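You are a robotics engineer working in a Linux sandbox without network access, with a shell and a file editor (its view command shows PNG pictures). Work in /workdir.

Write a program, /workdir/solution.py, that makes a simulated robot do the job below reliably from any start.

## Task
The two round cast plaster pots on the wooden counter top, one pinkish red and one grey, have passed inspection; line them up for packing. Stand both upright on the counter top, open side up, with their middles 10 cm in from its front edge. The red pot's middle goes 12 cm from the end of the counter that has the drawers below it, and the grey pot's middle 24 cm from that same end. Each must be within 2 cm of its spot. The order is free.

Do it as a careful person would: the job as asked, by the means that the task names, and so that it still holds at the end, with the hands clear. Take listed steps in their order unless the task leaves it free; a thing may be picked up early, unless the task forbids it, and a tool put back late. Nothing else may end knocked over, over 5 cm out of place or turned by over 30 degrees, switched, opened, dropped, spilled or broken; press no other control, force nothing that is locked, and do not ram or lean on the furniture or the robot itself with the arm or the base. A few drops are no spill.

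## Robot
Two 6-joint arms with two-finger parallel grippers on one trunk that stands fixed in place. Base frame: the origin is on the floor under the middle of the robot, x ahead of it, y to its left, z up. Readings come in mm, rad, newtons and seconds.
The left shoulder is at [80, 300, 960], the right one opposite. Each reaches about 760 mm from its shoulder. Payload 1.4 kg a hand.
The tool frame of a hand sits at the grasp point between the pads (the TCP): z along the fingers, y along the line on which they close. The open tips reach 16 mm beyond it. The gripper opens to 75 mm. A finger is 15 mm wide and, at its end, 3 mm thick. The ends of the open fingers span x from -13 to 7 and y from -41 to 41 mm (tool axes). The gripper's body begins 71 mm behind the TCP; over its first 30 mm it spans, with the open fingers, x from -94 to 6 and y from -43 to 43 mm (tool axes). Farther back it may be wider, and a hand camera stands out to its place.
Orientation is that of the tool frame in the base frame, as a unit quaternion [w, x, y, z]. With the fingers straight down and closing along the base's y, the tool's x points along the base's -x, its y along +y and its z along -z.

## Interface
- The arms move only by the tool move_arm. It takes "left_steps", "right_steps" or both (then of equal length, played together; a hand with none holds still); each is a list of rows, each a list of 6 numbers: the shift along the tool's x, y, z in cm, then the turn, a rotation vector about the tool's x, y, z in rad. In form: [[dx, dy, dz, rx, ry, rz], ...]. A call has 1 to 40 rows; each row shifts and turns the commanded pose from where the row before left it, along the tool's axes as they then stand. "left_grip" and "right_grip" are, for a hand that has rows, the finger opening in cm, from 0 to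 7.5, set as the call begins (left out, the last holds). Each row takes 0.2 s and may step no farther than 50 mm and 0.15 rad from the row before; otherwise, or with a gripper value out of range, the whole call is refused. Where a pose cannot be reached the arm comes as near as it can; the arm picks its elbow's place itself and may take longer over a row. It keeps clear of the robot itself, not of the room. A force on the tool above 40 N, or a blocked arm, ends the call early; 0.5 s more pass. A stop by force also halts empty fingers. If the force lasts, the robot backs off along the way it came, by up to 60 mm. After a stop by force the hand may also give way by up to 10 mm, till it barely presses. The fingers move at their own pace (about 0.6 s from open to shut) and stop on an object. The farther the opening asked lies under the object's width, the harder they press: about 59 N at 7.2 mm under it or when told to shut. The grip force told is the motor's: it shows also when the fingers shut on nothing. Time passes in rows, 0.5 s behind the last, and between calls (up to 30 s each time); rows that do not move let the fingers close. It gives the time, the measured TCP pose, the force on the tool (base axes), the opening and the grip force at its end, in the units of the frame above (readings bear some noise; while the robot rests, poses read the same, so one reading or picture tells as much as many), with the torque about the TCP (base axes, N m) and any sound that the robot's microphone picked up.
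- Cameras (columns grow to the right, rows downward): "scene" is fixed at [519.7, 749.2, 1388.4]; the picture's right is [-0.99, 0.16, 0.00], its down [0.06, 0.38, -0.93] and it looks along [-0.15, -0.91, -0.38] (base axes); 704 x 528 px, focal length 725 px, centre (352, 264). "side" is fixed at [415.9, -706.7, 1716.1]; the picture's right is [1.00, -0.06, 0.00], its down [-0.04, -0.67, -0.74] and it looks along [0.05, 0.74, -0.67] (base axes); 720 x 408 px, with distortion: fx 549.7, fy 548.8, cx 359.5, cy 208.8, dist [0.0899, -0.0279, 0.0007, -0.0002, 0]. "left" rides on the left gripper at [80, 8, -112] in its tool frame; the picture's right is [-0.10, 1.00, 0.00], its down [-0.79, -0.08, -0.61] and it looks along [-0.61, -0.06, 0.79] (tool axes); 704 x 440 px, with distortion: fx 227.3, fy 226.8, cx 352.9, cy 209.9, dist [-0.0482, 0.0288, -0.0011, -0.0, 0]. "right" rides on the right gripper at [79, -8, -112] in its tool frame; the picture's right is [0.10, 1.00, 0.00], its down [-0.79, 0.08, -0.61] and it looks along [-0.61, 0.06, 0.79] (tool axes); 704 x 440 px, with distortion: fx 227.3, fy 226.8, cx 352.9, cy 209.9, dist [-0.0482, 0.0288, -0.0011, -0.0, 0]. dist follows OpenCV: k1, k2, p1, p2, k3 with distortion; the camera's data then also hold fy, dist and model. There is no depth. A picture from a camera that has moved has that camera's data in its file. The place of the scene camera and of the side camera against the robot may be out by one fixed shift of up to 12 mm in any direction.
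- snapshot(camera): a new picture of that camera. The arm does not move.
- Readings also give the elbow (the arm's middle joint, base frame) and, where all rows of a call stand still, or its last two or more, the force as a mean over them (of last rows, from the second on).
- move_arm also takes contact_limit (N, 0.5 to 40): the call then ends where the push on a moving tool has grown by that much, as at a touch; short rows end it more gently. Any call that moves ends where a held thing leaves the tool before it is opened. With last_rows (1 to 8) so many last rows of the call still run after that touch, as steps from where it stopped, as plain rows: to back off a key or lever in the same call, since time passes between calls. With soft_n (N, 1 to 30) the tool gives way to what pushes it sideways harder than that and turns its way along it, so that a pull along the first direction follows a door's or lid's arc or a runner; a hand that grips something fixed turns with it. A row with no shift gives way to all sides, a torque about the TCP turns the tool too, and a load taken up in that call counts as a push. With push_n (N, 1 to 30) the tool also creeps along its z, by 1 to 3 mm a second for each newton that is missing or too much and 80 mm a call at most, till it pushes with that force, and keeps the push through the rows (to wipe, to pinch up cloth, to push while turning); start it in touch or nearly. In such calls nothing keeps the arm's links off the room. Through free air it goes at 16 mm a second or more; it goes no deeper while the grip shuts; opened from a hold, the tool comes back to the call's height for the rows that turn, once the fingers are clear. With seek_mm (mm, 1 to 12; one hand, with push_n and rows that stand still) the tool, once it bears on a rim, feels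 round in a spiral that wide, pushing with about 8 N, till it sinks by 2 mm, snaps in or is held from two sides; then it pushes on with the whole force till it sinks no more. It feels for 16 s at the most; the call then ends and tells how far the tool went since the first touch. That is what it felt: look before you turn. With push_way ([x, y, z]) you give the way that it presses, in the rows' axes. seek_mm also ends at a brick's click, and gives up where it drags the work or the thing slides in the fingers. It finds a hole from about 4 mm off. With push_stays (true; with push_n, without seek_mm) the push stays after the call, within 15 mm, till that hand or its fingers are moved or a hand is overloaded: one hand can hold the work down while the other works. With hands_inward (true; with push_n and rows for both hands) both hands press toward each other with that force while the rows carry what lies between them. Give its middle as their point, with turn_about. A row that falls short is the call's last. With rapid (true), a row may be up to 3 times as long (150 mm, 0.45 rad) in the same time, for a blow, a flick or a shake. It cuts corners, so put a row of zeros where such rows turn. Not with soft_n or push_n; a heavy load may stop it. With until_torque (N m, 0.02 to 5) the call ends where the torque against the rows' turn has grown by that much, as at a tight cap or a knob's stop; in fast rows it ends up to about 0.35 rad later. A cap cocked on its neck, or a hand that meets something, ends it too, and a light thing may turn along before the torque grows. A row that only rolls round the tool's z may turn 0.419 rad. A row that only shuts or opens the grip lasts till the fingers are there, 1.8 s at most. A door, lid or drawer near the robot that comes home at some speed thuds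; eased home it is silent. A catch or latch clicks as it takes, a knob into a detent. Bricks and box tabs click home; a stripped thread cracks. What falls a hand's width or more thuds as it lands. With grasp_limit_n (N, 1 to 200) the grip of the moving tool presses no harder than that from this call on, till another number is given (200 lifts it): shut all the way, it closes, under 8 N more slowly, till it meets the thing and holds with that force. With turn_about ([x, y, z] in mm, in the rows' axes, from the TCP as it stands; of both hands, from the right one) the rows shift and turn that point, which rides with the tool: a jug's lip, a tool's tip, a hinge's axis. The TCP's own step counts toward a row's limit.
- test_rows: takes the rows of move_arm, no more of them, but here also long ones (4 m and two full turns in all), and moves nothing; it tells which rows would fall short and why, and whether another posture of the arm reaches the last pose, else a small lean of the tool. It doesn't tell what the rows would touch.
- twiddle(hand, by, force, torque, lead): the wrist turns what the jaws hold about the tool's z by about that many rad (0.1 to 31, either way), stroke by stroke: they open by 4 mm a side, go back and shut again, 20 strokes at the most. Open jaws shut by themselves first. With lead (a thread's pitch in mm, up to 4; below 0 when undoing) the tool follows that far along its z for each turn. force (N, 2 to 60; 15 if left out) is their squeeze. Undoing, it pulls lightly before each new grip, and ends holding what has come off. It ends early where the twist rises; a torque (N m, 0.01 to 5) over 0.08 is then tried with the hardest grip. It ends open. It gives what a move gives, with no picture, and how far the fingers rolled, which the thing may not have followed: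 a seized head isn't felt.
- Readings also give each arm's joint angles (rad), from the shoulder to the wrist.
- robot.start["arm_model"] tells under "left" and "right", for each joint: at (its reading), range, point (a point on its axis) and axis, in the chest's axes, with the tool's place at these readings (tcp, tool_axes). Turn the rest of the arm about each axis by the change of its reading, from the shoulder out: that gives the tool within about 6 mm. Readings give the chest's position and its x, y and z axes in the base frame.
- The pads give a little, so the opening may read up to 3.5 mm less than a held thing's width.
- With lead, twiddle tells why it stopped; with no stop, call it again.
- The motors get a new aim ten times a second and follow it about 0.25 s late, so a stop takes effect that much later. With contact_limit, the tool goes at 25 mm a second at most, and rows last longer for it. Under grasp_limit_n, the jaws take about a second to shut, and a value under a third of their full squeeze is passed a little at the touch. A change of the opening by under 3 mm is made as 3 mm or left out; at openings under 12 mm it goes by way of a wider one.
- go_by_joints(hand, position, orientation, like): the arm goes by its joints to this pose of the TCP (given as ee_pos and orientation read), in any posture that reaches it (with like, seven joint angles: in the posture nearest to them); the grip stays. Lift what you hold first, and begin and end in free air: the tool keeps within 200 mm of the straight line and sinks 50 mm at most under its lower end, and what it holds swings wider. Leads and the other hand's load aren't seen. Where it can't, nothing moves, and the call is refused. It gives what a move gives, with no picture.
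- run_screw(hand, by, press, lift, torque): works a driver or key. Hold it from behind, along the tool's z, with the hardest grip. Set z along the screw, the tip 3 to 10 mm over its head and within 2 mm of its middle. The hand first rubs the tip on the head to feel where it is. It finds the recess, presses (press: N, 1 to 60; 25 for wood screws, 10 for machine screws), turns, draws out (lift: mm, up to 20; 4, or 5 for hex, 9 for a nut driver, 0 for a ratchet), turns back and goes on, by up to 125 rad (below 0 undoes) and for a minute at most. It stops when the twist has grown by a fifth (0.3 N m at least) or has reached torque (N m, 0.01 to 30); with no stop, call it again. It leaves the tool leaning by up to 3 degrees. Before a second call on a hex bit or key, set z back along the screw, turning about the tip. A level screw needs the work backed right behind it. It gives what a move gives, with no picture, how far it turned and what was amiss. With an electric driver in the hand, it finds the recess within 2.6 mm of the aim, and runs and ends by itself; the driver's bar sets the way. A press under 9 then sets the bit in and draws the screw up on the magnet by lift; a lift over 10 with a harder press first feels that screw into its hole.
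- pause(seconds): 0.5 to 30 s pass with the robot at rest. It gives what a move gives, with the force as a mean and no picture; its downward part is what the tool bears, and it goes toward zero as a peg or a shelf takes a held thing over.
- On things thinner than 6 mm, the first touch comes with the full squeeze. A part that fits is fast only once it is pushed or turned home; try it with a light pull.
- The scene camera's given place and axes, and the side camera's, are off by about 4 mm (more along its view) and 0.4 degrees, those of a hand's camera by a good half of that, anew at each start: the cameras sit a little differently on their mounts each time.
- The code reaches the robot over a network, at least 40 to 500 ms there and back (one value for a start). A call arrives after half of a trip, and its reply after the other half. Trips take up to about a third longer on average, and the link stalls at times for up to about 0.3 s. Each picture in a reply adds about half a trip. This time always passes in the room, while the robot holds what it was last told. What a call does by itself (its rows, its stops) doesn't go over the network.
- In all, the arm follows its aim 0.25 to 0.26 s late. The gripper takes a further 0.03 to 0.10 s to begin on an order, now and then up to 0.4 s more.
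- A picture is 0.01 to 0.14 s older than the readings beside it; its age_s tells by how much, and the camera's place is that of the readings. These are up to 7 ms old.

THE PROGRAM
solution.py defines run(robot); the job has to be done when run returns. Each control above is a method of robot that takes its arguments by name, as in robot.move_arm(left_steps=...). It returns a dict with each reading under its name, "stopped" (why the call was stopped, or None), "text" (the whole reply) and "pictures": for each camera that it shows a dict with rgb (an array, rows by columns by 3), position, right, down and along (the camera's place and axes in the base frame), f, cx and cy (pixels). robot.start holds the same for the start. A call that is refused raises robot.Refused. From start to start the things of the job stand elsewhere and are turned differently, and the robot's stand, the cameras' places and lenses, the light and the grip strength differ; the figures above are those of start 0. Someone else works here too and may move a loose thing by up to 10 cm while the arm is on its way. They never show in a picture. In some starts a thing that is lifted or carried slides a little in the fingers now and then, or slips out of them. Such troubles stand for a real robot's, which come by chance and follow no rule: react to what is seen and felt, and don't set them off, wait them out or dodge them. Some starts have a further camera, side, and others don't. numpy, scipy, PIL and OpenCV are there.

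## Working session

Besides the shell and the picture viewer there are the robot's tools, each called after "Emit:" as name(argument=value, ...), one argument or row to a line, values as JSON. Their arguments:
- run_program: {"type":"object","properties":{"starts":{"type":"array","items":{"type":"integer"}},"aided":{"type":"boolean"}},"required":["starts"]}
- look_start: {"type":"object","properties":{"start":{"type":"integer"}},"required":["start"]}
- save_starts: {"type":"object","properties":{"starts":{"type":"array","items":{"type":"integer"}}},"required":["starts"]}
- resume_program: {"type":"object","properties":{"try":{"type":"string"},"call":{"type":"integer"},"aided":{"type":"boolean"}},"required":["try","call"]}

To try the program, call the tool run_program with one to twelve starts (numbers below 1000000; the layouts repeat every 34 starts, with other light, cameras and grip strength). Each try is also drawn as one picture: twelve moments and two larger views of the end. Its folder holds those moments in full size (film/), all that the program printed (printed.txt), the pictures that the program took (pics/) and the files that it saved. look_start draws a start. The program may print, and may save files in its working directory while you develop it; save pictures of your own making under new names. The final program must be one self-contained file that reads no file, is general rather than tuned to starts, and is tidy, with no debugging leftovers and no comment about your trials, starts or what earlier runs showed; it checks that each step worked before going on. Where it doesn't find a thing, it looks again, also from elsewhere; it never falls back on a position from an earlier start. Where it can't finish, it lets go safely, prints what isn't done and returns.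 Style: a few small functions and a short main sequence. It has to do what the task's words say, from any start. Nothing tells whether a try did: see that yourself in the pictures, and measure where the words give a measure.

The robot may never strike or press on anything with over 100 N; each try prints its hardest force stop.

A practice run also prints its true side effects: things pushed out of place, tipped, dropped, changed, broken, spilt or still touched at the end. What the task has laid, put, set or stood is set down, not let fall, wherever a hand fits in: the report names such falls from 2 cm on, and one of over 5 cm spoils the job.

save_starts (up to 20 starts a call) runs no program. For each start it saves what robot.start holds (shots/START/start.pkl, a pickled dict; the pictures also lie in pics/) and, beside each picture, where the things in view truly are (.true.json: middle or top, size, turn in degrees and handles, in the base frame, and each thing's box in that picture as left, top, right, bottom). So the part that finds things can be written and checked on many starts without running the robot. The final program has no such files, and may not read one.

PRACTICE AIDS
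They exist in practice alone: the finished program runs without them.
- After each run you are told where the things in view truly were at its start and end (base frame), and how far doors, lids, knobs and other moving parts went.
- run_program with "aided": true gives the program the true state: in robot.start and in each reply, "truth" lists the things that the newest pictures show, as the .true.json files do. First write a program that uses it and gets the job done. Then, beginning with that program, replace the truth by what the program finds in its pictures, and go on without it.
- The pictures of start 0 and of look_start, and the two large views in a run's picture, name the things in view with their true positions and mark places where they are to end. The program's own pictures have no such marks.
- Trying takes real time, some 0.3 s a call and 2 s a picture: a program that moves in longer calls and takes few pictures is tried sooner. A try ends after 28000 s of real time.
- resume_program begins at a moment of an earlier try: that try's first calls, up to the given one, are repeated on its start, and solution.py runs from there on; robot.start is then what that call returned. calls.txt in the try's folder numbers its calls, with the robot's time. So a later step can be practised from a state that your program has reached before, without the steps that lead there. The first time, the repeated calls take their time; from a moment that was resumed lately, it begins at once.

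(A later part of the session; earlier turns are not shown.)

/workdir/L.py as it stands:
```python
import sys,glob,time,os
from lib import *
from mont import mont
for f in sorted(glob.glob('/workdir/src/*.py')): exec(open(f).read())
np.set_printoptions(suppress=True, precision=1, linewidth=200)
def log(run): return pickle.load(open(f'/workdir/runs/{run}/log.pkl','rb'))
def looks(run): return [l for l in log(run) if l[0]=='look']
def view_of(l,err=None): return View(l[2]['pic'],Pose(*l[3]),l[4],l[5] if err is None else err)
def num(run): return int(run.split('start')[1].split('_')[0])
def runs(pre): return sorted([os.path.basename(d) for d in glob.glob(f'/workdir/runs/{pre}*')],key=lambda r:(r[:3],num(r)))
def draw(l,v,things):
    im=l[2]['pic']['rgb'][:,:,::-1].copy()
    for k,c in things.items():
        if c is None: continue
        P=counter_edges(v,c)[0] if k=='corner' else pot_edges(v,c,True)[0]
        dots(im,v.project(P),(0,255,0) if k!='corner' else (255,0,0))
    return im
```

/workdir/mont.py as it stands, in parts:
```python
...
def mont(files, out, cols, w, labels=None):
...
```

```bash
cd /workdir; cat src/a_head.py src/b_vision.py
```

```text
"""Line two plaster pots up along the front edge of the counter.

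The pots are wider than the jaws, so a hand pinches a pot's wall and carries it just above the
wood. The arms' readings are off by degrees, so every picture of a hand camera is fitted with a
model of the pots and the counter's edges, which also tells where the hand truly is.
Lengths are in mm, angles in degrees, places in the base frame.
"""
from collections import namedtuple
from functools import lru_cache
from itertools import product

import cv2
import numpy as np
from scipy.ndimage import gaussian_filter1d, minimum_filter1d
from scipy.optimize import least_squares, minimize
from scipy.spatial.transform import Rotation

SPOTS = {"red": np.array([100.0, -120.0]), "grey": np.array([100.0, -240.0])}  # from the corner
TOP, SLAB = 910.0, 39.0                  # the counter top's height and thickness
RADIUS, BORE, RIM = 46.0, 38.0, 964.0    # a pot's outer and inner radius, and its rim's height
BEVEL = 1.3                              # at a pot's foot
ZONE = np.array([[300.0, -450.0], [950.0, 450.0]])  # where things in front of the robot are looked for
UP = np.array([0.0, 0.0, 1.0])
FINGER = np.array([[7, 0, 16], [-8, 0, 16], [7, 4, 16], [-8, 4, 16], [8, 0, -66], [8, 22, -66],
                   [-65, 0, -66], [-65, 22, -66]], float)  # corners, tool frame, y from the pad
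BASE, SHOULDER = np.array([60.0, 300.0, 0.0]), 20.0  # the left arm's first axis; the shoulder from it
LINKS = np.array([264.0, 252.3, 73.8])   # upper arm, forearm, wrist
WRIST = np.array([-43.7, 0.0, -166.4])   # in the tool frame
AHEAD = np.array([[0.0, 0, 1], [0, 1, 0], [-1, 0, 0]])  # tool axes with the fingers level
SPAN = 507.0                             # a straighter arm shakes
JOINT_RANGE = np.array([[-140, -20, 19, -70, -85, -110], [140, 170, 158, 101, 85, 110]])
SHUT, OPEN = 14.0, 50.0
HOVER, LOOK, NEAR, HOLD, CARRY = (132, 120), (66, 75), (38, 20), (0, 0), (14, 0)  # up and back from the pinch

Pose = namedtuple("Pose", "pos axes")
Obstacle = namedtuple("Obstacle", "low high radius top")  # a rectangle widened by the radius
Grip = namedtuple("Grip", "side skew pitch")  # which wall, and the fingers' heading and slant
Hop = namedtuple("Hop", "name arm grip end")


def turn(degrees):
    """The rotation matrix of a rotation vector."""
    return Rotation.from_rotvec(degrees, degrees=True).as_matrix()


def finger_corners(opening):
    """The corners of both fingers in the tool frame."""
    finger = FINGER + [0, opening / 2, 0]
    return finger, finger * [1, -1, 1]


# ---------------------------------------------------------------- seeing

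class View:
    """A hand camera's picture. `error` is the hand's true pose against its reading: a rise and a
    rotation vector in tool axes."""

    def __init__(self, picture, hand, opening, error):
        self.matrix = np.array([[picture["f"], 0, picture["cx"]],
                                [0, picture.get("fy", picture["f"]), picture["cy"]], [0, 0, 1]])
        self.dist = np.array(picture.get("dist", np.zeros(5)), float)
        axes = np.array([picture["right"], picture["down"], picture["along"]]).T
        self.hand, self.mount = hand, Pose((picture["position"] - hand.pos) @ hand.axes, hand.axes.T @ axes)
        self.error = np.zeros(4)
        self.shape = picture["rgb"].shape[:2]
        self.hidden = self.gripper_mask(hand, opening)
        self.error = np.array(error, float)
        self.sort_colours(picture["rgb"])

    def gripper_mask(self, hand, opening):
        body = np.array(list(product([8, -30], [-56, 56], [-66, -150])), float)
        parts = [part @ hand.axes.T + hand.pos for part in (*finger_corners(opening), body)]
        return cv2.dilate(sum(map(self.outline, parts)), np.ones((13, 13))) > 0

    def sort_colours(self, rgb):
        """Wood, wall and floor share one hue; the pots and the box are pinker, the drawers greener."""
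        self.rgb = cv2.GaussianBlur(rgb.astype(np.float32), (0, 0), 0.8) + 8
        r, g, b = cv2.split(np.log(self.rgb))
        usual = ~self.hidden & (np.indices(self.shape)[0] < self.shape[0] / 2)
        pink, warm, light = (c - np.median(c[usual]) for c in (r + b - 2 * g, r - b, r + g + b))
        pot = (pink > 0.13) & (pink < 0.75) & (light > -4.5) & ~self.hidden
        redder = cv2.GaussianBlur(pot * (warm + 0.2 * pink + 0.17), (0, 0), 3) > 0
        masks = {"red": pot & redder, "grey": pot & ~redder, "pot": pot, "box": (pink > 0.75) & ~self.hidden}
        self.masks = {name: cv2.morphologyEx(np.uint8(mask), cv2.MORPH_OPEN, np.ones((3, 3)))
                      for name, mask in masks.items()}

    def camera(self):
        """The camera's true place and axes."""
        axes = self.hand.axes @ turn(self.error[1:])
        return self.hand.pos + self.error[0] * UP + axes @ self.mount.pos, axes @ self.mount.axes

    def project(self, points):
        place, axes = self.camera()
        local = (np.reshape(points, (-1, 3)) - place) @ axes
        local[:, 2] = np.maximum(local[:, 2], np.hypot(local[:, 0], local[:, 1]) / 2.2)
        pixels = cv2.projectPoints(local, np.zeros(3), np.zeros(3), self.matrix, self.dist)[0]
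        return pixels.reshape(*np.shape(points)[:-1], 2)

    def on_plane(self, pixels, height):
        """Where the rays through these pixels meet a level plane."""
        place, axes = self.camera()
        flat = cv2.undistortPoints(np.reshape(pixels, (-1, 1, 2)).astype(float), self.matrix, self.dist)
        rays = np.c_[flat[:, 0], np.ones(len(flat))] @ axes.T
        return (place + rays * (height - place[2]) / np.minimum(rays[:, 2:], -1e-3))[:, :2]

    def outline(self, points):
        """The mask of the convex body with these corners."""
        hull = cv2.convexHull(np.int32(np.round(self.project(points))))
        return cv2.fillConvexPoly(np.zeros(self.shape, np.uint8), hull, 1)

    def change(self, pixels, blur):
        """The change of pinkness, warmth and light along the first axis of a grid of pixels; zero
        where it is out of sight."""
        grid = np.float32(pixels).reshape(len(pixels), -1, 2)
        values = cv2.remap(self.rgb, grid, None, cv2.INTER_LINEAR, borderMode=cv2.BORDER_REPLICATE)
        seen = cv2.remap(np.uint8(~self.hidden), grid, None, cv2.INTER_NEAREST)
        slope = gaussian_filter1d(values, blur, axis=0, order=1) / gaussian_filter1d(values, 8 * blur, axis=0)
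        change = slope @ [[1.3, 0.7, 0.23], [-2.6, 0, 0.23], [1.3, -0.7, 0.23]]
        return (change * minimum_filter1d(seen, 7, axis=0)[..., None]).reshape(*pixels.shape[:-1], 3)

    def snap(self, points, tangents, reach):
        """The image's strongest edge across each outline point: pixels, normals, which were found."""
        pixels = self.project(points)
        along = self.project(points + tangents) - pixels
        along /= np.linalg.norm(along, axis=1, keepdims=True) + 1e-9
        normals = along[:, ::-1] * [-1, 1]
        steps = np.arange(-reach - 2, reach + 2.1, 0.5)
        grid = pixels + steps[:, None, None, None] * normals + np.arange(-2, 3)[:, None, None] * along
        edge = np.linalg.norm(self.change(grid, 1.5).mean(1), axis=2).T
        best = (edge * np.exp(-0.35 * (steps / reach) ** 2))[:, 4:-4].argmax(1) + 4
        before, peak, after = (edge[np.arange(len(edge)), best + k] for k in (-1, 0, 1))
        shift = steps[best] + np.clip(0.25 * (before - after) / (before - 2 * peak + after - 1e-9), -0.5, 0.5)
        return pixels + normals * shift[:, None], normals, (peak > 0.004) & (edge[:, 2:-2].min(1) > 0)


def ring(centre, radius, height, angles):
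    """Points on a level circle, and its tangents there."""
    cos, sin, zero = np.cos(angles), np.sin(angles), np.zeros(len(angles))
    return np.c_[centre[0] + radius * cos, centre[1] + radius * sin, zero + height], np.c_[-sin, cos, zero]


def pot_edges(view, centre, with_bore):
    """Points and tangents on the outline of a pot as this camera sees it."""
    place = view.camera()[0]
    gap = place[:2] - centre
    blur = np.hypot(*gap) / 800  # an edge shows a little inside the true one
    radius, foot, rim = RADIUS - blur, TOP + blur / 2, RIM - blur / 2
    near, half = np.arctan2(gap[1], gap[0]), np.arccos(min(1, RADIUS / np.hypot(*gap)))
    front = near + np.linspace(-half, half, 24)[2:-2]
    back = near + np.linspace(half, 2 * np.pi - half, 28)[2:-2]
    parts = [ring(centre, radius - BEVEL, foot, front), ring(centre, radius, rim, back if place[2] > RIM else front)]
    for side in (-half, half):
        points, _ = ring(centre, radius, np.linspace(TOP + 6, RIM - 6, 10), np.full(10, near + side))
        parts.append((points, np.tile(UP, (10, 1))))
    if with_bore and place[2] > RIM + 0.2 * np.hypot(*gap):
        parts.append(ring(centre, BORE, RIM, np.linspace(0, 2 * np.pi, 36, endpoint=False)))
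    return [np.vstack(column) for column in zip(*parts)]


def pot_outline(view, centre):
    angles = np.linspace(0, 2 * np.pi, 32)
    return view.outline(np.vstack([ring(centre, RADIUS, z, angles)[0] for z in (TOP, RIM)])) > 0


def pot_match(view, name, centre):
    """How well a pot of this colour at this place matches the picture, from 0 to 1."""
    inside = pot_outline(view, centre)
    around = (cv2.dilate(np.uint8(inside), np.ones((13, 13))) > 0) & ~inside
    seen, own, pot = (mask[inside].sum() for mask in (~view.hidden, view.masks[name], view.masks["pot"]))
    if seen < max(200, 0.55 * inside.sum()) or own < 0.45 * pot:
        return 0.0
    deep_red = view.masks["box"][inside].sum() if name == "red" else 0
    return (pot + min(deep_red, 0.3 * pot)) / (seen + view.masks[name][around].sum())


def spot_pot(view, name, leeway, guesses=()):
    """The place at which a pot's outline best covers its colour, or None. The hand may be about
    `leeway` higher or lower than thought."""
    unsure = view.hidden | (view.masks["box"] > 0)
    likeness = np.where(unsure, 0, view.masks[name] + view.masks["pot"] - 1.0)
    _, _, stats, middles = cv2.connectedComponentsWithStats(view.masks[name])
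    largest = [middles[k] for k in np.argsort(-stats[:, 4])[1:6] if stats[k, 4] > 100]
    rise, results = view.error[0], [(0.55, view.error[0], None)]

    def misfit(state):
        view.error[0] = rise + state[2] * leeway / 15
        return (state[2] / 5) ** 2 - likeness[pot_outline(view, state[:2])].sum()

    for guess in [*guesses, *(view.on_plane(middle, (TOP + RIM) / 2)[0] for middle in largest)]:
        if np.all((ZONE[0] < guess) & (guess < ZONE[1])):
            simplex = np.append(guess, 0) + 15 * np.eye(4, 3)
            state = minimize(misfit, simplex[3], method="Nelder-Mead",
                             options=dict(initial_simplex=simplex, xatol=1, fatol=5, maxfev=150)).x
            misfit(state)
            results.append((pot_match(view, name, state[:2]), view.error[0], state[:2]))
    _, view.error[0], place = max(results, key=lambda result: result[0])
    return place


def fan(offsets, lengths):
    """Lines at these offsets, each with a range of slopes: their points' two coordinates."""
    across = offsets[:, None, None] + np.linspace(-0.15, 0.15, 31)[:, None] * (lengths - lengths.mean())
    return np.broadcast_arrays(across, lengths)


def spot_corner(view):
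    """Roughly where the counter's front edge meets the end with the drawers, or None. The front is
    where dark green gives way to wood; the end is the clearest line near where that stops."""
    def change(x, y, height=TOP - SLAB):
        return view.change(view.project(np.stack([x, y, 0 * x + height], -1)), 2)

    x, y = fan(np.arange(220.0, 620, 3), np.arange(-100.0, 200, 8))
    contrast = change(x, y).mean(2) @ [1, 0, 1]
    best = np.unravel_index(contrast.argmax(), contrast.shape)
    pixel = view.project([x[best].mean(), y[best].mean(), TOP - SLAB])
    view.error[1:] += np.degrees(np.polyfit(y[best], x[best], 1)[0]) * UP @ view.hand.axes
    front = view.on_plane(pixel, TOP - SLAB)[0, 0]

    x, y = np.meshgrid(front + np.arange(-21.0, 22, 3), np.arange(0.0, 600, 3), indexing="ij")
    stop = y[0, np.cumsum(change(x, y)[7] @ [1, 0, 1] - 0.4 * contrast[best]).argmax()]

    y, x = fan(stop + np.arange(-30.0, 60, 1.5), front + np.arange(10.0, 400, 6))
    clarity = np.linalg.norm(change(x, y, TOP - SLAB * (view.camera()[0][1] > stop)).mean(2), axis=-1)
    end = y[np.unravel_index(clarity.argmax(), clarity.shape)].mean()
    in_sight = view.project([front, end + 30, TOP - SLAB])[1] > 5
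    view.debug = contrast.max(), stop, clarity.max(), 0
    return np.array([front, end]) if contrast.max() > 0.04 and clarity.max() > 0.004 and in_sight else None


def spot_box(view):
    """The gift box as an obstacle, or None: the part of the counter that it hides at its foot and
    near its lid alike."""
    mask = cv2.morphologyEx(view.masks["box"], cv2.MORPH_CLOSE, np.ones((9, 9)))
    outlines = cv2.findContours(mask, cv2.RETR_EXTERNAL, cv2.CHAIN_APPROX_SIMPLE)[0]
    pixels = max(outlines, key=cv2.contourArea, default=None)
    if pixels is None or cv2.contourArea(pixels) < 600:
        return None
    foot, lid = view.on_plane(pixels, TOP), view.on_plane(pixels, TOP + 75)
    return Obstacle(np.maximum(foot.min(0), lid.min(0)), np.minimum(foot.max(0), lid.max(0)), 4, TOP + 115)


def counter_edges(view, corner):
    """Points and tangents on the counter's front and end outline: the slab's lower edge where the
    camera looks at its face."""
    place, along = view.camera()[0], np.arange(15.0, 550, 10)[:, None]
    front = np.append(corner, TOP - SLAB * (place[0] < corner[0])) + along * [0, -1, 0]
    end = np.append(corner, TOP - SLAB * (place[1] > corner[1])) + along * [1, 0, 0]
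    return np.vstack([front, end]), np.repeat([[0.0, 1, 0], [1, 0, 0]], len(along), axis=0)


def fit(view, things, doubt):
    """Refine the things' places and the view's error till the outlines lie on the picture's edges.
    `doubt` is how far the error may be from its present value. Things that don't fit are dropped."""
    names, prior = list(things), view.error.copy()
    view.support = {}
    state = np.concatenate([prior, *things.values()])
    start = state.copy()
    spread = np.r_[doubt, np.full(2 * len(names), 100.0)]
    for reach in (6, 5, 4, 3, 2, 2):
        places, found = state[4:].reshape(-1, 2), []
        for name, place in zip(names, places):
            points, tangents = counter_edges(view, place) if name == "corner" else pot_edges(view, place, reach < 3)
            pixels, normals, good = view.snap(points, tangents, reach)
            found.append((points[good] - np.append(place, 0), pixels[good], normals[good]))

        def misses(state):
            view.error = state[:4]
            return [((view.project(points + np.append(place, 0)) - pixels) * normals).sum(1) if len(points) else []
                    for place, (points, pixels, normals) in zip(state[4:].reshape(-1, 2), found)]

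        state = least_squares(lambda s: np.concatenate([*misses(s), 2 * (s - start) / spread]), state,
                              loss="cauchy", f_scale=max(0.6, reach / 4)).x
        left = misses(state)
    view.support = {name: (int((np.abs(miss) < 1).sum()), len(miss)) for name, miss in zip(names, left)}
    return {name: place for name, place, miss in zip(names, state[4:].reshape(-1, 2), left)
            if (np.abs(miss) < 1).sum() > max(20, 0.55 * len(miss))}
```

```bash
cd /workdir; cat src/c_arm.py src/d_plan.py src/e_job.py
```

```text
# ---------------------------------------------------------------- moving

def attitude(heading, pitch):
    """Tool axes with level jaws, the fingers raised by `pitch` from straight down toward `heading`."""
    angles = np.stack(np.broadcast_arrays(heading, 90 - pitch), axis=-1)
    axes = Rotation.from_euler("ZY", angles.reshape(-1, 2), degrees=True).as_matrix() @ AHEAD
    return axes.reshape(*angles.shape[:-1], 3, 3)


def joint_angles(base, pose):
    """The joint angles for tool poses, and the span from the shoulder to the wrist that they need."""
    x, y, z = np.moveaxis(pose.pos + pose.axes @ WRIST - base, -1, 0)
    yaw, (upper, fore, wrist) = np.arctan2(y, x), LINKS
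    across = np.einsum("...i,...ij->j...", np.stack([-np.sin(yaw), np.cos(yaw), 0 * yaw], -1), pose.axes)
    fingers = np.moveaxis(pose.axes[..., 2], -1, 0)
    dip = np.arctan2(-fingers[2], fingers[0] * np.cos(yaw) + fingers[1] * np.sin(yaw))
    out, up = np.hypot(x, y) - SHOULDER - wrist * np.cos(dip), z + wrist * np.sin(dip)
    span = np.hypot(out, up)
    elbow = np.arccos((np.minimum(span, SPAN) ** 2 - upper ** 2 - fore ** 2) / (2 * upper * fore))
    shoulder = np.arctan2(up, out) + np.arctan2(fore * np.sin(elbow), upper + fore * np.cos(elbow))
    angles = [yaw, shoulder, elbow, shoulder - elbow + dip, np.arcsin(across[2]), np.arctan2(*across[:2])]
    return np.degrees(np.stack(angles, -1)), span


def tool_poses(base, angles):
    """The tool poses for rows of joint angles."""
    yaw, shoulder, elbow, bend, swing, roll = np.radians(angles).T
    slopes = np.array([shoulder, shoulder - elbow, shoulder - elbow - bend])
    out, up = SHOULDER + LINKS @ np.cos(slopes), LINKS @ np.sin(slopes)
    hand = Rotation.from_rotvec(np.outer(yaw, UP)) * Rotation.from_euler("YZX", np.c_[-slopes[2], swing, roll])
    axes = hand.as_matrix() @ AHEAD
    return Pose(base + np.c_[out * np.cos(yaw), out * np.sin(yaw), up] - axes @ WRIST, axes)


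def steps(start, poses):
    """The rows of move_arm that lead through these poses."""
    before = np.concatenate([[start.axes], poses.axes[:-1]]).transpose(0, 2, 1)
    shifts = before @ np.diff(np.vstack([start.pos, poses.pos]), axis=0)[..., None]
    return np.c_[shifts[..., 0] / 10, Rotation.from_matrix(before @ poses.axes).as_rotvec()].tolist()


class Arm:
    """One arm. It learns how far each joint lags behind its aim, and from the pictures how far the
    hand is from its reading: `droop` per mm of reach and `twist`, a rotation vector in tool axes."""

    def __init__(self, robot, name):
        self.robot, self.name, self.side = robot, name, 1 if name == "left" else -1
        self.base = np.array(robot.start["chest position"]) + BASE * [1, self.side, 1]
        self.droop, self.twist, self.sag, self.friction = 0.0, np.zeros(3), np.zeros(6), np.zeros(6)
        self.read(robot.start)
        self.aim = self.pose

    def read(self, reply):
        axes = Rotation.from_quat(np.roll(reply[self.name + "_orientation"], -1)).as_matrix()
        self.pose = Pose(np.array(reply[self.name + "_ee_pos"]), axes)
        self.opening = reply[self.name + "_grip_width"]

    def reach(self, pos):
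        return np.linalg.norm((pos - self.base)[..., :2], axis=-1)

    def reading(self, pose):
        """What the arm reads when the hand is truly at this pose."""
        return Pose(pose.pos + self.droop * self.reach(pose.pos)[..., None] * UP, pose.axes @ turn(-self.twist))

    def hand(self):
        """The hand's true pose."""
        pos, axes = self.pose
        return Pose(pos - self.droop * self.reach(pos) * UP, axes @ turn(self.twist))

    def send(self, rows, opening):
        """Play rows and let the arm settle. False if it was stopped."""
        grip = {} if opening is None else {self.name + "_grip": opening / 10}
        reply = self.robot.move_arm(**{self.name + "_steps": rows + [[0] * 6] * 2}, **grip)
        self.read(reply)
        if reply["stopped"] or "out of reach" in reply["text"]:
            self.aim = self.pose
        return not reply["stopped"]

    def path(self, goal, count):
        """Joint angles along the straight way to a reading, eased in and out."""
        shares = np.sin(np.linspace(0, np.pi / 2, count + 1))[:, None] ** 2
        pos, axes = self.pose
        spin = Rotation.from_matrix(goal.axes @ axes.T).as_rotvec(degrees=True)
        return joint_angles(self.base, Pose(pos + shares * (goal.pos - pos), turn(shares * spin) @ axes))[0]

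    def move(self, target, pace=1.0, opening=None, touching=False):
        """Go straight to a true pose. False if the arm was stopped."""
        goal = self.reading(target)
        travel = np.abs(np.diff(self.path(goal, 12), axis=0)).max(1).sum()
        count = max(travel / 3, np.linalg.norm(goal.pos - self.pose.pos) / 22) / pace
        angles = self.path(goal, min(38, int(count) + 2))
        way = np.sign(np.diff(angles, axis=0).round(6))
        aims = (angles[1:] + self.sag + self.friction * way).clip(*JOINT_RANGE)
        poses = tool_poses(self.base, aims)
        rows, self.aim = steps(self.aim, poses), Pose(poses.pos[-1], poses.axes[-1])
        went = self.send(rows, opening)
        if went and not touching:
            surprise = aims[-1] - joint_angles(self.base, self.pose)[0] - self.sag - self.friction * way[-1]
            self.sag = (self.sag + surprise / 2).clip(-3, 3)
            self.friction = (self.friction + surprise / 2 * way[-1]).clip(0, 1.3)
        return went

    def settle(self, target, within, pace=0.5):
        """Move till the readings are this close to the target. False if the arm was stopped."""
        for _ in range(4):
            if not self.move(target, pace):
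                return False
            if np.linalg.norm(self.hand().pos - target.pos) < within:
                break
        return True

    def stand(self, inward, reach, height, pitch):
        """Hold the shut hand in front of the counter, turned toward the robot's middle by `inward`."""
        heading = -self.side * inward
        pos = self.base * [1, 1, 0] + turn(heading * UP) @ [reach, 0, height]
        return self.move(Pose(pos, attitude(heading, pitch)), opening=SHUT)

    def look(self):
        picture = self.robot.snapshot(camera=self.name)["pictures"][self.name]
        return View(picture, self.pose, self.opening, np.r_[-self.droop * self.reach(self.pose.pos), self.twist])

    def trust(self, view):
        self.droop, self.twist = -view.error[0] / self.reach(self.pose.pos), view.error[1:]


# ---------------------------------------------------------------- planning

GRIPS = np.array(list(product((-1, 1), (0, -17, 17, -35, 35), range(25, 66, 5))), float)
HAND = np.array([[x, side * y, z] for side in (-1, 1) for x, y, z in (
    (7, 29, 16), (-8, 29, 16), (7, 38, -25), (-36, 38, -25), (8, 47, -66), (-94, 47, -70), (8, 45, -105),
    (-5, 35, -170), (45, 8, -125), (90, 19, -102), (90, 19, -124))], float)  # its outermost points


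def distance(a, b):
    return float(np.linalg.norm(np.subtract(a, b)))


def hand_pose(arm, grip, place, stage):
    """The hand's pose at a stage of pinching the side wall of a pot at this place."""
    gap, (rise, back) = place - arm.base[:2], np.transpose(stage)
    axes = attitude(np.degrees(np.arctan2(gap[..., 1], gap[..., 0])) + grip.skew, grip.pitch)
    aside, height = grip.side * (RADIUS + BORE) / 2, RIM - 12 + 0.14 * grip.pitch + rise
    across, ahead = axes[..., 1], np.cross(axes[..., 1], UP)
    shift = sum(np.asarray(length)[..., None] * way for length, way in ((aside, across), (-back, ahead), (height, UP)))
    return Pose(place @ np.eye(2, 3) + shift, axes)


def clearance(points, obstacles):
    """How far each point is from the nearest obstacle."""
    flat = points[..., :2]
    return np.min([np.maximum(np.linalg.norm(flat - flat.clip(low, high), axis=-1) - radius, points[..., 2] - top)
                   for low, high, radius, top in obstacles], axis=0)


def best_grip(arm, start, end, obstacles):
    """The cost of carrying a pot straight to `end` with this arm's best grip, and that grip."""
    gaps = clearance(np.linspace([*start, TOP], [*end, TOP], 40), obstacles) - RADIUS
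    if gaps.min() < min(8, gaps[0] - 1):
        return np.inf, None
    stages = [HOVER, LOOK, NEAR, *[HOLD] * 12, NEAR, LOOK, HOVER]
    grips = Grip(*GRIPS.T[..., None])
    poses = hand_pose(arm, grips, np.vstack([[start] * 3, np.linspace(start, end, 12), [end] * 3]), stages)
    angles, span = joint_angles(arm.base, arm.reading(poses))
    room = clearance(poses.pos[..., None, :] + HAND @ poses.axes.swapaxes(-1, -2), obstacles).min((1, 2))
    cost = (np.abs(grips.pitch[:, 0] - 35) / 100 + np.abs(grips.skew[:, 0]) / 150
            + (np.maximum(0, span.max(1) - 488) / 14) ** 2 + (np.maximum(0, 28 - room) / 14) ** 2)
    bent = (angles != angles.clip(*JOINT_RANGE)).any((1, 2))
    cost[bent | (room < 0) | (span.max(1) > SPAN + 18)] = np.inf
    squeeze = (max(0, min(24, gaps[0]) - gaps.min()) / 10) ** 2
    return 1 + distance(start, end) / 1000 + squeeze + cost.min(), Grip(*GRIPS[cost.argmin()])


def next_hop(arms, scene, goals):
    """The first hop of the cheapest way to bring these pots to their goals, with one stop on the way
    where that helps. None if no pot can be brought nearer."""
    stops = [tuple(scene["corner"] + offset) for offset in product((90, 160, 230), range(-100, -560, -75))]

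    @lru_cache(None)
    def hop(name, start, end, other):
        obstacles = [Obstacle(other, other, RADIUS, RIM)] + [scene["box"]] * ("box" in scene)
        options = [(*best_grip(arm, start, end, obstacles), arm) for arm in arms]
        cost, grip, arm = min(options, key=lambda option: option[0])
        return cost, Hop(name, arm, grip, np.array(end))

    def search(places, spare):
        todo = [(name, goal) for name, goal in targets.items() if places[name] != goal]
        best = sum(20 + distance(places[name], goal) / 20 for name, goal in todo), None
        for name, end in todo + list(product(SPOTS, stops)) * spare:
            if best[0] > len(todo) + 1.5 * (end != targets[name]):
                cost, first = hop(name, places[name], end, *(places[other] for other in SPOTS if other != name))
                if cost < best[0]:
                    cost += search({**places, name: end}, spare and end == targets[name])[0]
                    best = min(best, (cost, first), key=lambda option: option[0])
        return best

    targets = {name: tuple(goals.get(name, scene[name])) for name in SPOTS}
    return search({name: tuple(scene[name]) for name in SPOTS}, True)[1]


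# ---------------------------------------------------------------- the job

PARKED = -25, 220, 1120, 35
VIEWPOINTS = (-60, -8), (-60, 14), (-190, 12), (-40, -22), (-130, 0)  # inside the counter's end, heading


def survey(arm, known):
    """Find the corner, the pots and the box, from as many viewpoints as that takes."""
    corner = known.get("corner", arm.base[:2] + [290, 10])
    offsets, scene = {}, {name: known[name] for name in ("box",) if name in known}
    for inside, heading in VIEWPOINTS:
        for _ in range(3):
            arm.move(Pose(np.append(corner + [-50, inside], 1115), attitude(heading, 28)), opening=SHUT)
            view = arm.look()
            found = {"corner": spot_corner(view), **{name: spot_pot(view, name, 1) for name in SPOTS}}
            found = fit(view, {name: place for name, place in found.items() if place is not None}, [10, 3, 3, 3])
            if "corner" not in found:
                break
            arm.trust(view)
            corner, aimed = found["corner"], distance(corner, found["corner"]) < 25
            if aimed:
                offsets = {**{name: found[name] - corner for name in found}, **offsets}
                box = spot_box(view) if heading < 0 else None
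                scene.update({"box": box} if box else {})
                break
        if len(offsets) == 1 + len(SPOTS):
            break
    return {**scene, **{name: corner + offset for name, offset in offsets.items()}}


def close_in(hop, place):
    """Bring the open fingers astride the pot's wall, looking again at each stage. Gives the pot's
    place as this hand sees it, or None if the pot has gone or the hand didn't get there."""
    name, arm, grip, _ = hop
    arm.move(hand_pose(arm, grip, place, HOVER), opening=OPEN)
    for stage, leeway, doubt in ((LOOK, 35, 3), (NEAR, 12, 1), (HOLD, 12, 0.5)):
        for _ in range(3):
            if not arm.settle(hand_pose(arm, grip, place, stage), 6 if stage == LOOK else 3):
                return None
            view = arm.look()
            seen = spot_pot(view, name, 5 * doubt, [place])
            seen = fit(view, {} if seen is None else {name: seen}, np.multiply([5, 1, 1, 1], doubt)).get(name)
            if seen is None or distance(seen, place) > leeway:
                return None
            arm.trust(view)
            place = seen
            if distance(arm.hand().pos, hand_pose(arm, grip, place, stage).pos) < (25 if stage == LOOK else 6):
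                break
    return place if distance(arm.hand().pos, hand_pose(arm, grip, place, HOLD).pos) < 12 else None


def holds(arm):
    return 4 < arm.opening < 26


def carry(arm, grip, start, end):
    """Pinch the pot and carry it just above the wood, for as long as it stays in the fingers."""
    arm.send([[0] * 6] * 3, 0)
    way = np.linspace(start, end, int(distance(start, end) / 120) + 2)
    for place in way:
        if not (holds(arm) and arm.settle(hand_pose(arm, grip, place, CARRY), 5)):
            return False
    return holds(arm) and arm.settle(hand_pose(arm, grip, end, (6, 0)), 2.5)


def let_go(arm):
    """Lower what the hand holds till the counter bears it, open, and rise clear of the pot."""
    pos, axes = arm.hand()
    for depth in range(6, 50, 6):
        height = arm.hand().pos[2]
        if not (holds(arm) and arm.move(Pose(pos - depth * UP, axes), 0.4, touching=True)):
            break
        if arm.hand().pos[2] > max(height - 2, pos[2] - depth + 6):
            break
    if holds(arm):
        arm.move(arm.hand(), touching=True)
        arm.send([[0] * 6] * 2, OPEN)
    for height, slope in ((1000, 0.55), (1090, 1.0)):
        pos = arm.hand().pos
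        arm.move(Pose(pos + max(0, height - pos[2]) * (UP - slope * np.cross(axes[:, 1], UP)), axes), 0.6)


def shift_pot(hop, place):
    """Carry out one hop. On a short one, the goal moves with what this hand makes of the pot's place."""
    seen = close_in(hop, place)
    if seen is not None:
        carry(hop.arm, hop.grip, seen, hop.end + (seen - place) * (distance(place, hop.end) < 60))
    let_go(hop.arm)


def astray(scene, within):
    """The goals of the pots that are farther than this from them."""
    goals = {name: scene["corner"] + spot for name, spot in SPOTS.items()}
    return {name: goal for name, goal in goals.items() if distance(scene[name], goal) > within}


def run(robot):
    left, right = arms = Arm(robot, "left"), Arm(robot, "right")
    for arm in arms:
        pos, axes = arm.pose
        arm.move(Pose(np.append(pos[:2] - [10, 0], max(pos[2], RIM + 30)), axes))
        arm.stand(*PARKED)
    scene = {}
    for attempt in range(14):
        scene = survey(left, scene)
        print({name: np.round(place - scene["corner"]) for name, place in scene.items() if name in SPOTS})
        if not all(name in scene for name in ("corner", *SPOTS)):
            continue
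        hop = next_hop(arms, scene, astray(scene, 7 + attempt / 2))
        if hop is None:
            break
        if hop.arm is right:
            left.stand(*PARKED)
        shift_pot(hop, scene[hop.name])
        if hop.arm is right:
            right.stand(*PARKED)
    left.stand(*PARKED)
```

```bash
cd /workdir; python3 tr.py 007_start40 full | head -70; ls runs/007_start40 runs/007_start40/film
```

```text
== 007_start40
   fit 6 {'c': [473.0, 301.0], 'g': [548.0, -110.0]} [ 1.2 -0.4  0.5  0.5] [(89, 92), (85, 100)] | [735  70 937]t0 [ 555 -112  937]t0
   fit 8 {'c': [475.0, 300.0], 'r': [730.0, 72.0], 'g': [549.0, -112.0]} [-1.3 -0.  -0.1  0.9] [(98, 108), (50, 62), (83, 100)] | [735  70 937]t0 [ 555 -112  937]t0
 survey {'b': [[567.0, -419.0], [744.0, -286.0]], 'c': [475.0, 300.0], 'r': [155.0, -109.0], 'g': [-26.0, -172.0]} | [735  70 937]t0 [ 555 -112  937]t0
 hop red left [ 1 17 65] [575. 180.]
   close 9 29 to [ 611.  117. 1093.] e [-1.5 -0.1 -2.2] r [0. 1. 0.] w 49.6 0.0 [-5  3 -3]
   close 10 31 to [ 656.  116. 1027.] e [-0.8 -0.4  0.8] r [ 0.  0. -0.] w 49.6 0.0 [-6  2 -1]
   fit 11 {'r': [730.0, 71.0]} [-2.4  0.2 -1.7  0.3] [(54, 64)] | [735  70 937]t0 [ 555 -112  937]t0
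   close 12 37 to [712. 114. 999.] e [ 0.4 -1.4  0.3] r [ 0. -0.  0.] w 49.6 0.0 [-8  2 -2]
   fit 13 {'r': [728.0, 72.0]} [-1.1  0.1 -1.1  1.1] [(57, 64)] | [735  70 937]t0 [ 555 -112  937]t0
   close 14 39 to [729. 114. 961.] e [ 1.6 -0.4  5.2] r [-0. -1.  0.] w 49.6 0.0 [-8  3  0]
   close 15 40 to [729. 114. 961.] e [ 3.2 -0.9 -0.9] r [ 0. -1. -0.] w 49.6 0.3 [ 9 -3  1]
   close 16 42 to [729. 114. 961.] e [0.7 0.5 1.7] r [ 0. -0. -0.] w 49.6 0.0 [ 5 -1  0]
   fit 17 {'r': [727.0, 71.0]} [-1.3  0.1 -0.2  1.1] [(48, 54)] | [735  70 937]t0 [ 555 -112  937]t0
   carry 19 46 to [728. 113. 975.] e [ -2.8  -0.6 -10.8] r [-0.  2.  0.] w 11.2 50.8 [-4  3 -4]
   carry 20 47 to [728. 113. 975.] e [-3.   2.2 -9.6] r [-0.  2.  1.] w 11.2 50.9 [ 6 -3 -1]
   carry 21 48 to [728. 113. 975.] e [-4.6  0.7 -9.1] r [-0.  2.  1.] w 11.2 51.0 [ 2  0 -3]
   carry 22 50 to [728. 113. 975.] e [ -2.2   1.9 -10.2] r [-0.  1.  0.] w 11.2 50.7 [-4  2  0]
   carry 23 57 to [650. 168. 975.] e [ -2.4  -2.4 -10.6] r [0. 1. 1.] w 11.2 50.8 [ 5 -3 -4]
   carry 24 59 to [650. 168. 975.] e [-5.   2.  -7.9] r [-1.  3.  1.] w 11.2 50.8 [ 0  0 -5]
   carry 25 61 to [650. 168. 975.] e [-1.1  1.8 -0.8] r [-0.  1.  0.] w 11.2 50.7 [ 7 -2 -2]
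   carry 26 66 to [572. 222. 975.] e [-0.4  0.2  2. ] r [-0.  0.  0.] w 11.2 51.1 [ 5 -2 -2]
   carry 27 67 to [572. 222. 967.] e [-0.2  0.8 -5. ] r [-0.  1. -0.] w 11.2 51.1 [-1  0  1]
   carry 28 68 to [572. 222. 967.] e [ 1.3 -1.1  1.3] r [ 0. -1.  0.] w 11.2 50.7 [ 3  0 -4]
   let_g 29 70 to [573. 221. 962.] e [-0.7  1.   0.4] r [-0.  0. -0.] w 11.2 51.3 [-1  0  1]
   let_g 30 72 to [573. 221. 956.] e [ 1.1 -0.4  7. ] r [ 0. -1. -0.] w 11.2 51.2 [-1  0  2]
   let_g 31 73 to [574. 221. 963.] e [0.  0.2 0.6] r [-0. -0. -0.] w 11.2 51.3 [ 0  0 -4]
   let_g 33 77 to [ 562.  219. 1000.] e [ 7.5 -1.  23.7] r [ 1. -4. -2.] w 50.2 0.0 [ 0  0 -2]
   let_g 34 81 to [ 504.  214. 1090.] e [ 1.2 -0.7  3.3] r [ 0. -1. -0.] w 50.2 0.1 [ 0  1 -2]
   fit 36 {'c': [473.0, 301.0], 'r': [570.0, 185.0], 'g': [547.0, -109.0]} [-0.8 -0.2  0.3  0.8] [(102, 105), (94, 98), (81, 100)] | [578 183 937]t0 [ 555 -112  937]t0
 survey {'b': [[564.0, -413.0], [737.0, -280.0]], 'c': [473.0, 301.0], 'r': [-3.0, 5.0], 'g': [-26.0, -170.0]} | [578 183 937]t0 [ 555 -112  937]t0
 hop grey right [-1  0 50] [573.  61.]
   close 38 96 to [ 451. -192. 1091.] e [-2.6 -1.8  2. ] r [ 0. -0.  0.] w 49.9 0.0 [-2  0 -1]
   close 39 99 to [ 493. -176. 1025.] e [0.1 0.6 1.1] r [-0.  0. -0.] w 49.9 0.1 [-1 -1  1]
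   fit 40 {'g': [558.0, -114.0]} [ 6.7 -0.2 -2.2  2.9] [(85, 100)] | [578 183 937]t0 [ 555 -112  937]t0
   close 41 103 to [ 554. -160.  997.] e [ 0.2 -0.7  2.7] r [-0. -0. -0.] w 49.9 0.0 [-4 -1 -1]
   fit 42 {'g': [572.0, -92.0]} [13.  -0.3 -1.8  3.1] [(55, 94)] | [578 183 937]t0 [ 555 -112  937]t0
  FAILED close_in (41, 103, 49.9, 0.0, array([-4, -1, -1]))
   let_g 43 105 to [ 554. -161. 1000.] e [ 1.5 -0.3  1.5] r [ 0. -0.  0.] w 49.9 0.0 [ 2  0 -1]
   let_g 44 108 to [ 473. -193. 1090.] e [-0.1  0.9 -2.5] r [-0.  0.  0.] w 49.9 0.0 [ 1  0 -1]
   let_g 45 112 to [ 259. -393. 1120.] e [0.  0.7 1.6] r [-0. -1. -0.] w 13.9 0.1 [ 0  1 -2]
   fit 47 {'c': [472.0, 299.0], 'r': [570.0, 183.0], 'g': [547.0, -111.0]} [-1.1 -0.2  0.4  0.6] [(97, 105), (91, 94), (81, 100)] | [578 183 937]t0 [ 555 -112  937]t0
 survey {'b': [[565.0, -414.0], [734.0, -282.0]], 'c': [472.0, 299.0], 'r': [-3.0, 4.0], 'g': [-26.0, -171.0]} | [578 183 937]t0 [ 555 -112  937]t0
 hop grey left [-1  0 55] [572.  59.]
   close 48 122 to [ 428.  -66. 1092.] e [ 2.7 -4.2  4.7] r [ 0. -1. -0.] w 50.2 0.1 [-4  5 -3]
   close 49 124 to [ 462.  -95. 1026.] e [-0.4  0.6 -0.4] r [0. 0. 0.] w 50.2 0.0 [-6  4 -1]
   fit 50 {} [-1.7 -0.2  0.4  0.6] [] | [578 183 937]t0 [ 555 -112  937]t0
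  FAILED close_in (49, 124, 50.2, 0.0, array([-6,  4, -1]))
   let_g 51 126 to [ 462.  -94. 1025.] e [ 0.1 -0.5  0.5] r [-0. -0. -0.] w 50.2 0.1 [ 0  1 -1]
   let_g 52 129 to [ 413.  -53. 1090.] e [-0.2  0.9 -7. ] r [0. 1. 0.] w 50.2 0.1 [ 2  1 -1]
   fit 54 {'c': [473.0, 301.0], 'r': [571.0, 186.0], 'g': [548.0, -109.0]} [-0.8 -0.1  0.3  0.8] [(101, 108), (85, 91), (83, 100)] | [578 183 937]t0 [ 555 -112  937]t0
 survey {'b': [[565.0, -412.0], [738.0, -280.0]], 'c': [473.0, 301.0], 'r': [-3.0, 5.0], 'g': [-26.0, -170.0]} | [578 183 937]t0 [ 555 -112  937]t0
 hop grey left [-1  0 55] [573.  61.]
   close 55 138 to [ 429.  -64. 1092.] e [ 0.4 -2.5  5. ] r [ 0. -1. -0.] w 50.2 0.0 [-2  4 -2]
   close 56 141 to [ 463.  -93. 1026.] e [-1.2  1.2 -4. ] r [-0.  1.  0.] w 50.2 0.0 [-4  4 -2]
   fit 57 {} [-1.3 -0.1  0.3  0.8] [] | [578 183 937]t0 [ 555 -112  937]t0
  FAILED close_in (56, 141, 50.2, 0.0, array([-4,  4, -2]))
   let_g 58 142 to [ 462.  -92. 1022.] e [-0.4 -0.2 -0.1] r [0. 0. 0.] w 50.2 0.0 [-3  1 -2]
   let_g 59 145 to [ 409.  -48. 1090.] e [-0.4 -0.7 -1.4] r [-0.  0. -0.] w 50.2 0.0 [ 0  1 -2]
   fit 61 {'c': [474.0, 302.0], 'r': [571.0, 186.0], 'g': [548.0, -108.0]} [-1.  -0.3  0.3  0.8] [(102, 108), (87, 91), (82, 100)] | [578 183 937]t0 [ 555 -112  937]t0
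 survey {'b': [[564.0, -411.0], [732.0, -277.0]], 'c': [474.0, 302.0], 'r': [-3.0, 4.0], 'g': [-26.0, -170.0]} | [578 183 937]t0 [ 555 -112  937]t0
 hop grey left [-1  0 55] [574.  62.]
   close 62 155 to [ 429.  -63. 1092.] e [ 2.4 -1.8  1.8] r [ 0. -0.  0.] w 50.2 0.1 [-2  2 -1]
   close 63 157 to [ 463.  -92. 1026.] e [0.9 1.3 1.5] r [-0. -0. -0.] w 50.2 0.1 [-2  1  2]
   fit 64 {} [-1.6 -0.3  0.3  0.8] [] | [578 183 937]t0 [ 555 -112  937]t0
  FAILED close_in (63, 157, 50.2, 0.1, array([-2,  1,  2]))
   let_g 65 159 to [ 464.  -91. 1027.] e [-0.3 -0.1  0.3] r [ 0. -0. -0.] w 50.2 0.1 [ 1 -2  2]
   let_g 66 162 to [ 416.  -51. 1090.] e [-0.4 -0.2  1.7] r [ 0. -0.  0.] w 50.2 0.0 [ 3 -4  3]
   fit 68 {'c': [473.0, 301.0], 'r': [571.0, 185.0], 'g': [548.0, -109.0]} [-0.6 -0.1  0.4  0.8] [(101, 105), (84, 89), (82, 100)] | [578 183 937]t0 [ 555 -112  937]t0
 survey {'b': [[565.0, -416.0], [734.0, -281.0]], 'c': [473.0, 301.0], 'r': [-3.0, 4.0], 'g': [-26.0, -170.0]} | [578 183 937]t0 [ 555 -112  937]t0
runs/007_start40:
calls.txt
film
film.png
log.pkl
pics
printed.txt
solution.py

runs/007_start40/film:
00_0s.png
01_22s.png
02_42s.png
03_66s.png
04_87s.png
05_112s.png
06_129s.png
07_155s.png
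08_187s.png
09_224s.png
10_270s.png
11_318s.png
```

```bash
cd /workdir; cat L.py; cat mont.py; cat t_cl2.py; ls runs/007_start40/pics | head -20
```

```text
import sys,glob,time,os
from lib import *
from mont import mont
for f in sorted(glob.glob('/workdir/src/*.py')): exec(open(f).read())
np.set_printoptions(suppress=True, precision=1, linewidth=200)
def log(run): return pickle.load(open(f'/workdir/runs/{run}/log.pkl','rb'))
def looks(run): return [l for l in log(run) if l[0]=='look']
def view_of(l,err=None): return View(l[2]['pic'],Pose(*l[3]),l[4],l[5] if err is None else err)
def num(run): return int(run.split('start')[1].split('_')[0])
def runs(pre): return sorted([os.path.basename(d) for d in glob.glob(f'/workdir/runs/{pre}*')],key=lambda r:(r[:3],num(r)))
def draw(l,v,things):
    im=l[2]['pic']['rgb'][:,:,::-1].copy()
    for k,c in things.items():
        if c is None: continue
        P=counter_edges(v,c)[0] if k=='corner' else pot_edges(v,c,True)[0]
        dots(im,v.project(P),(0,255,0) if k!='corner' else (255,0,0))
    return im
import cv2, numpy as np, sys
def mont(files, out, cols, w, labels=None):
    ims=[]
    for k,f in enumerate(files):
        im=cv2.imread(f) if isinstance(f,str) else f
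        h=int(im.shape[0]*w/im.shape[1])
        im=cv2.resize(im,(w,h),interpolation=cv2.INTER_AREA)
        cv2.putText(im,str(labels[k] if labels else k),(5,20),0,0.7,(0,255,0),2)
        ims.append(im)
    H=max(i.shape[0] for i in ims)
    ims=[np.pad(i,((0,H-i.shape[0]),(0,0),(0,0))) for i in ims]
    while len(ims)%cols: ims.append(np.zeros_like(ims[0]))
    cv2.imwrite(out,np.vstack([np.hstack(ims[i:i+cols]) for i in range(0,len(ims),cols)]))
if __name__=='__main__':
    for cam in ['scene','side','left','right']:
        for n,r in enumerate([range(0,12),range(12,24),range(24,34)]):
            mont([f'shots/{i}/pics/000_{cam}.png' for i in r],f'm/{cam}{n}.png',4,480,list(r))
from L import *
import calib, showlog
ims=[];lab=[]
for run in runs('004'):
    T=truth(num(run)); cal=pickle.load(open(f'm/cal_{run}.pkl','rb'))
    for (c,tag,p,r),o in zip([x for x in showlog.pics(run) if x[0] in('left','right')],cal):
        if tag[:2] not in ('lo',): continue
        tcp,M=calib.tool(run,c,p); v=View(p,Pose(tcp,M),75,np.zeros(4)); t0=time.time()
        name=min(('red','grey'),key=lambda k:np.hypot(*(T[k][:2]-tcp[:2]-(90 if tag[0]=='l' else 0)*M[:2,2])))
        c0=spot_pot(v,name,15,[T[name][:2]+[8,-8]]); e0=v.error[0]
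        if c0 is None: print(run,c,tag,name,'none'); ims.append(p['rgb'][:250,100:600,::-1]); lab.append(tag); continue
        th=fit(v,{name:c0},[20,4,4,4]); m=pot_match(v,name,th[name])
        print(run[9:],c[0],f'{tag:7s}{name:5s}',c0-T[name][:2],round(e0),th[name]-T[name][:2],v.error,np.round(o[4][3:]@M,1),v.support[name],round(m,2),round(time.time()-t0,2))
        ims.append(draw([0,0,dict(pic=p)],v,th)[:250,100:600]); lab.append(run[9:]+c[0]+tag)
mont(ims,'m/o.png',5,380,lab)
000_left.json
000_left.png
000_right.json
000_right.png
000_scene.json
000_scene.png
000_side.json
000_side.png
008_left.json
008_left.png
011_left.json
011_left.png
015_left.json
015_left.png
018_left.json
018_left.png
023_left.json
023_left.png
048_left.json
048_left.png
```

```bash
cd /workdir; cat > t_a.py <<'E'
from L import *
run=sys.argv[1]; ns=[int(x) for x in sys.argv[2:]]
ims=[];lab=[]
for l in looks(run):
    if l[2]['n'] in ns:
        v=view_of(l)
        im=l[2]['pic']['rgb'][:,:,::-1].copy()
        m=np.zeros_like(im); m[v.masks['red']>0]=(0,0,255); m[v.masks['grey']>0]=(200,200,200); m[v.masks['box']>0]=(255,0,255); m[v.hidden]=(80,0,0)
        ims+=[im,m]; lab+=[l[2]['n']]*2
mont(ims,'m/o.png',2 if len(ns)<4 else 4,704 if len(ns)<4 else 480,lab)
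E
python3 t_a.py 007_start40 40 42 50
```

```text
(no output)
```

View /workdir/m/o.png

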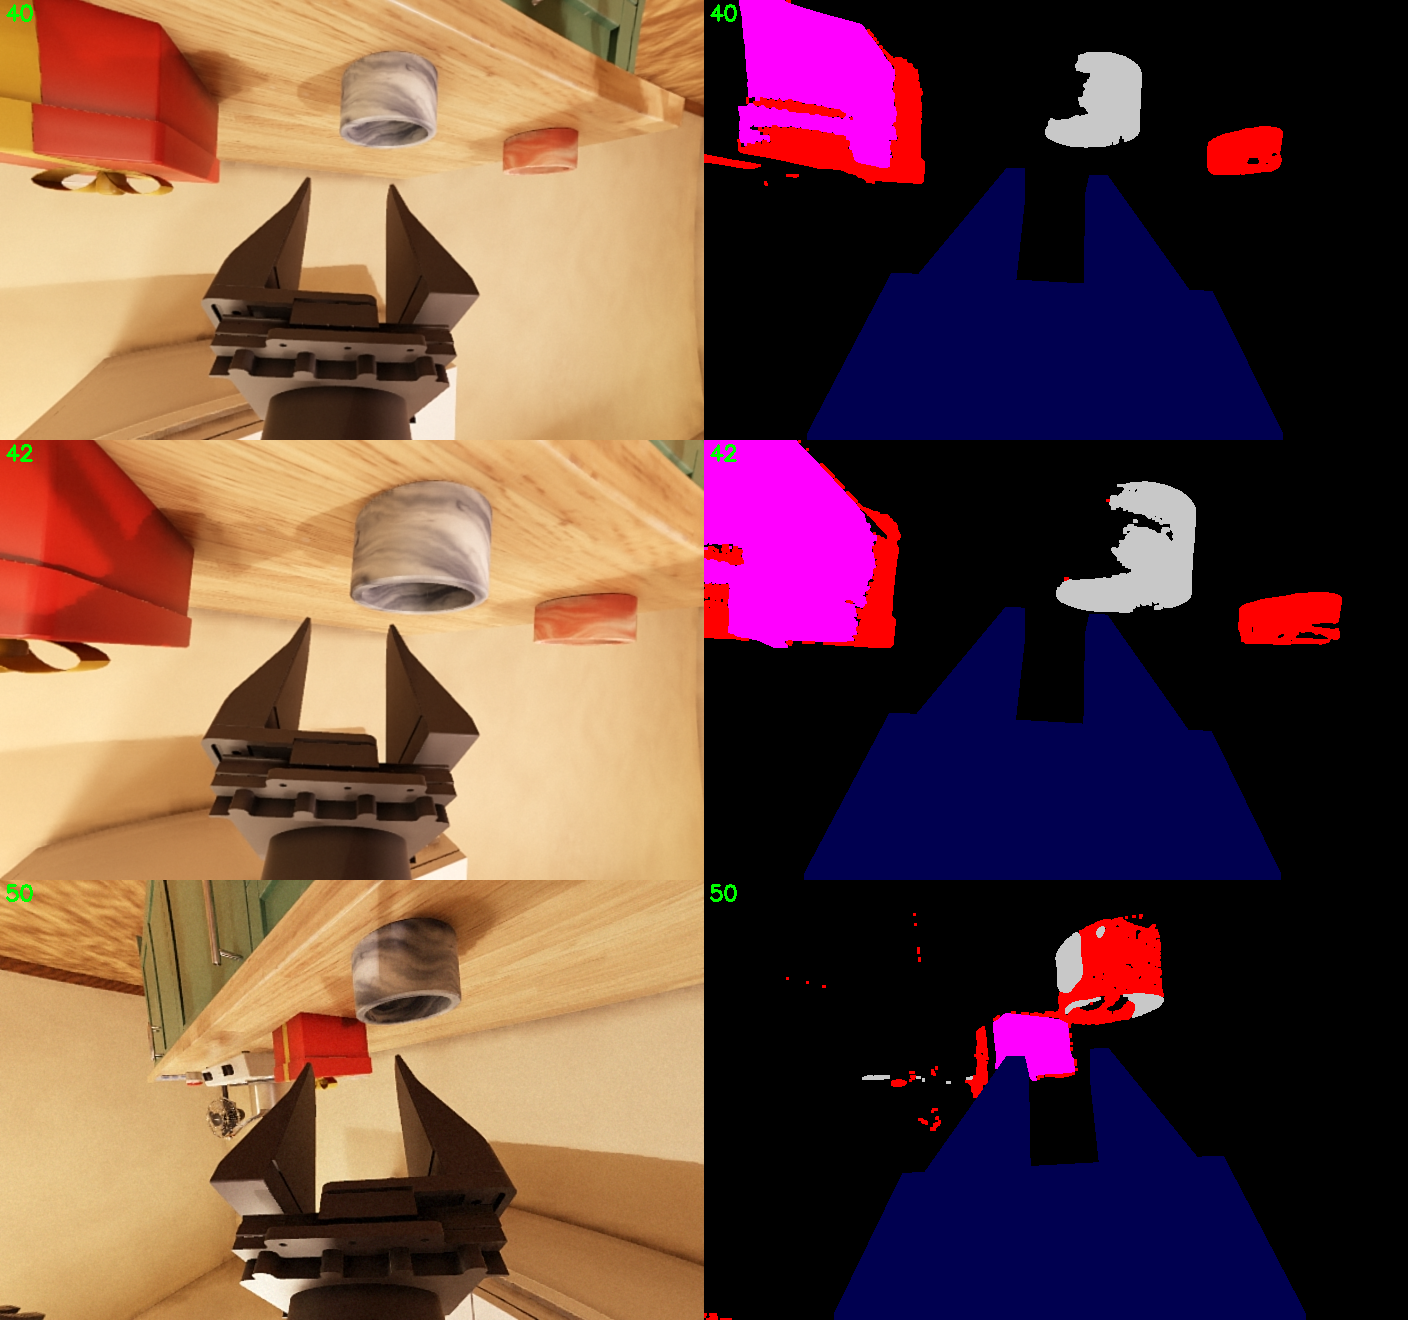

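```bash
cd /workdir; cat > t_b.py <<'E'
from L import *
run=sys.argv[1]; ns=[int(x) for x in sys.argv[2:]]
ims=[];lab=[]
for l in looks(run):
    if l[2]['n'] in ns:
        v=view_of(l)
        r,g,b=cv2.split(np.log(v.rgb))
        usual = ~v.hidden & (np.indices(v.shape)[0] < v.shape[0] / 2)
        pink, warm, light = (c - np.median(c[usual]) for c in (r + b - 2 * g, r - b, r + g + b))
        for c,s in ((pink,400),(-warm,200),(pink-0.25*warm,400)):
            ims.append(cv2.applyColorMap(np.uint8(np.clip(c*s+100,0,255)),cv2.COLORMAP_JET)[:250]); lab.append(l[2]['n'])
mont(ims,'m/o.png',3,620,lab)
E
python3 t_b.py 007_start40 8 17 40 42 50
```

```text
(no output)
```

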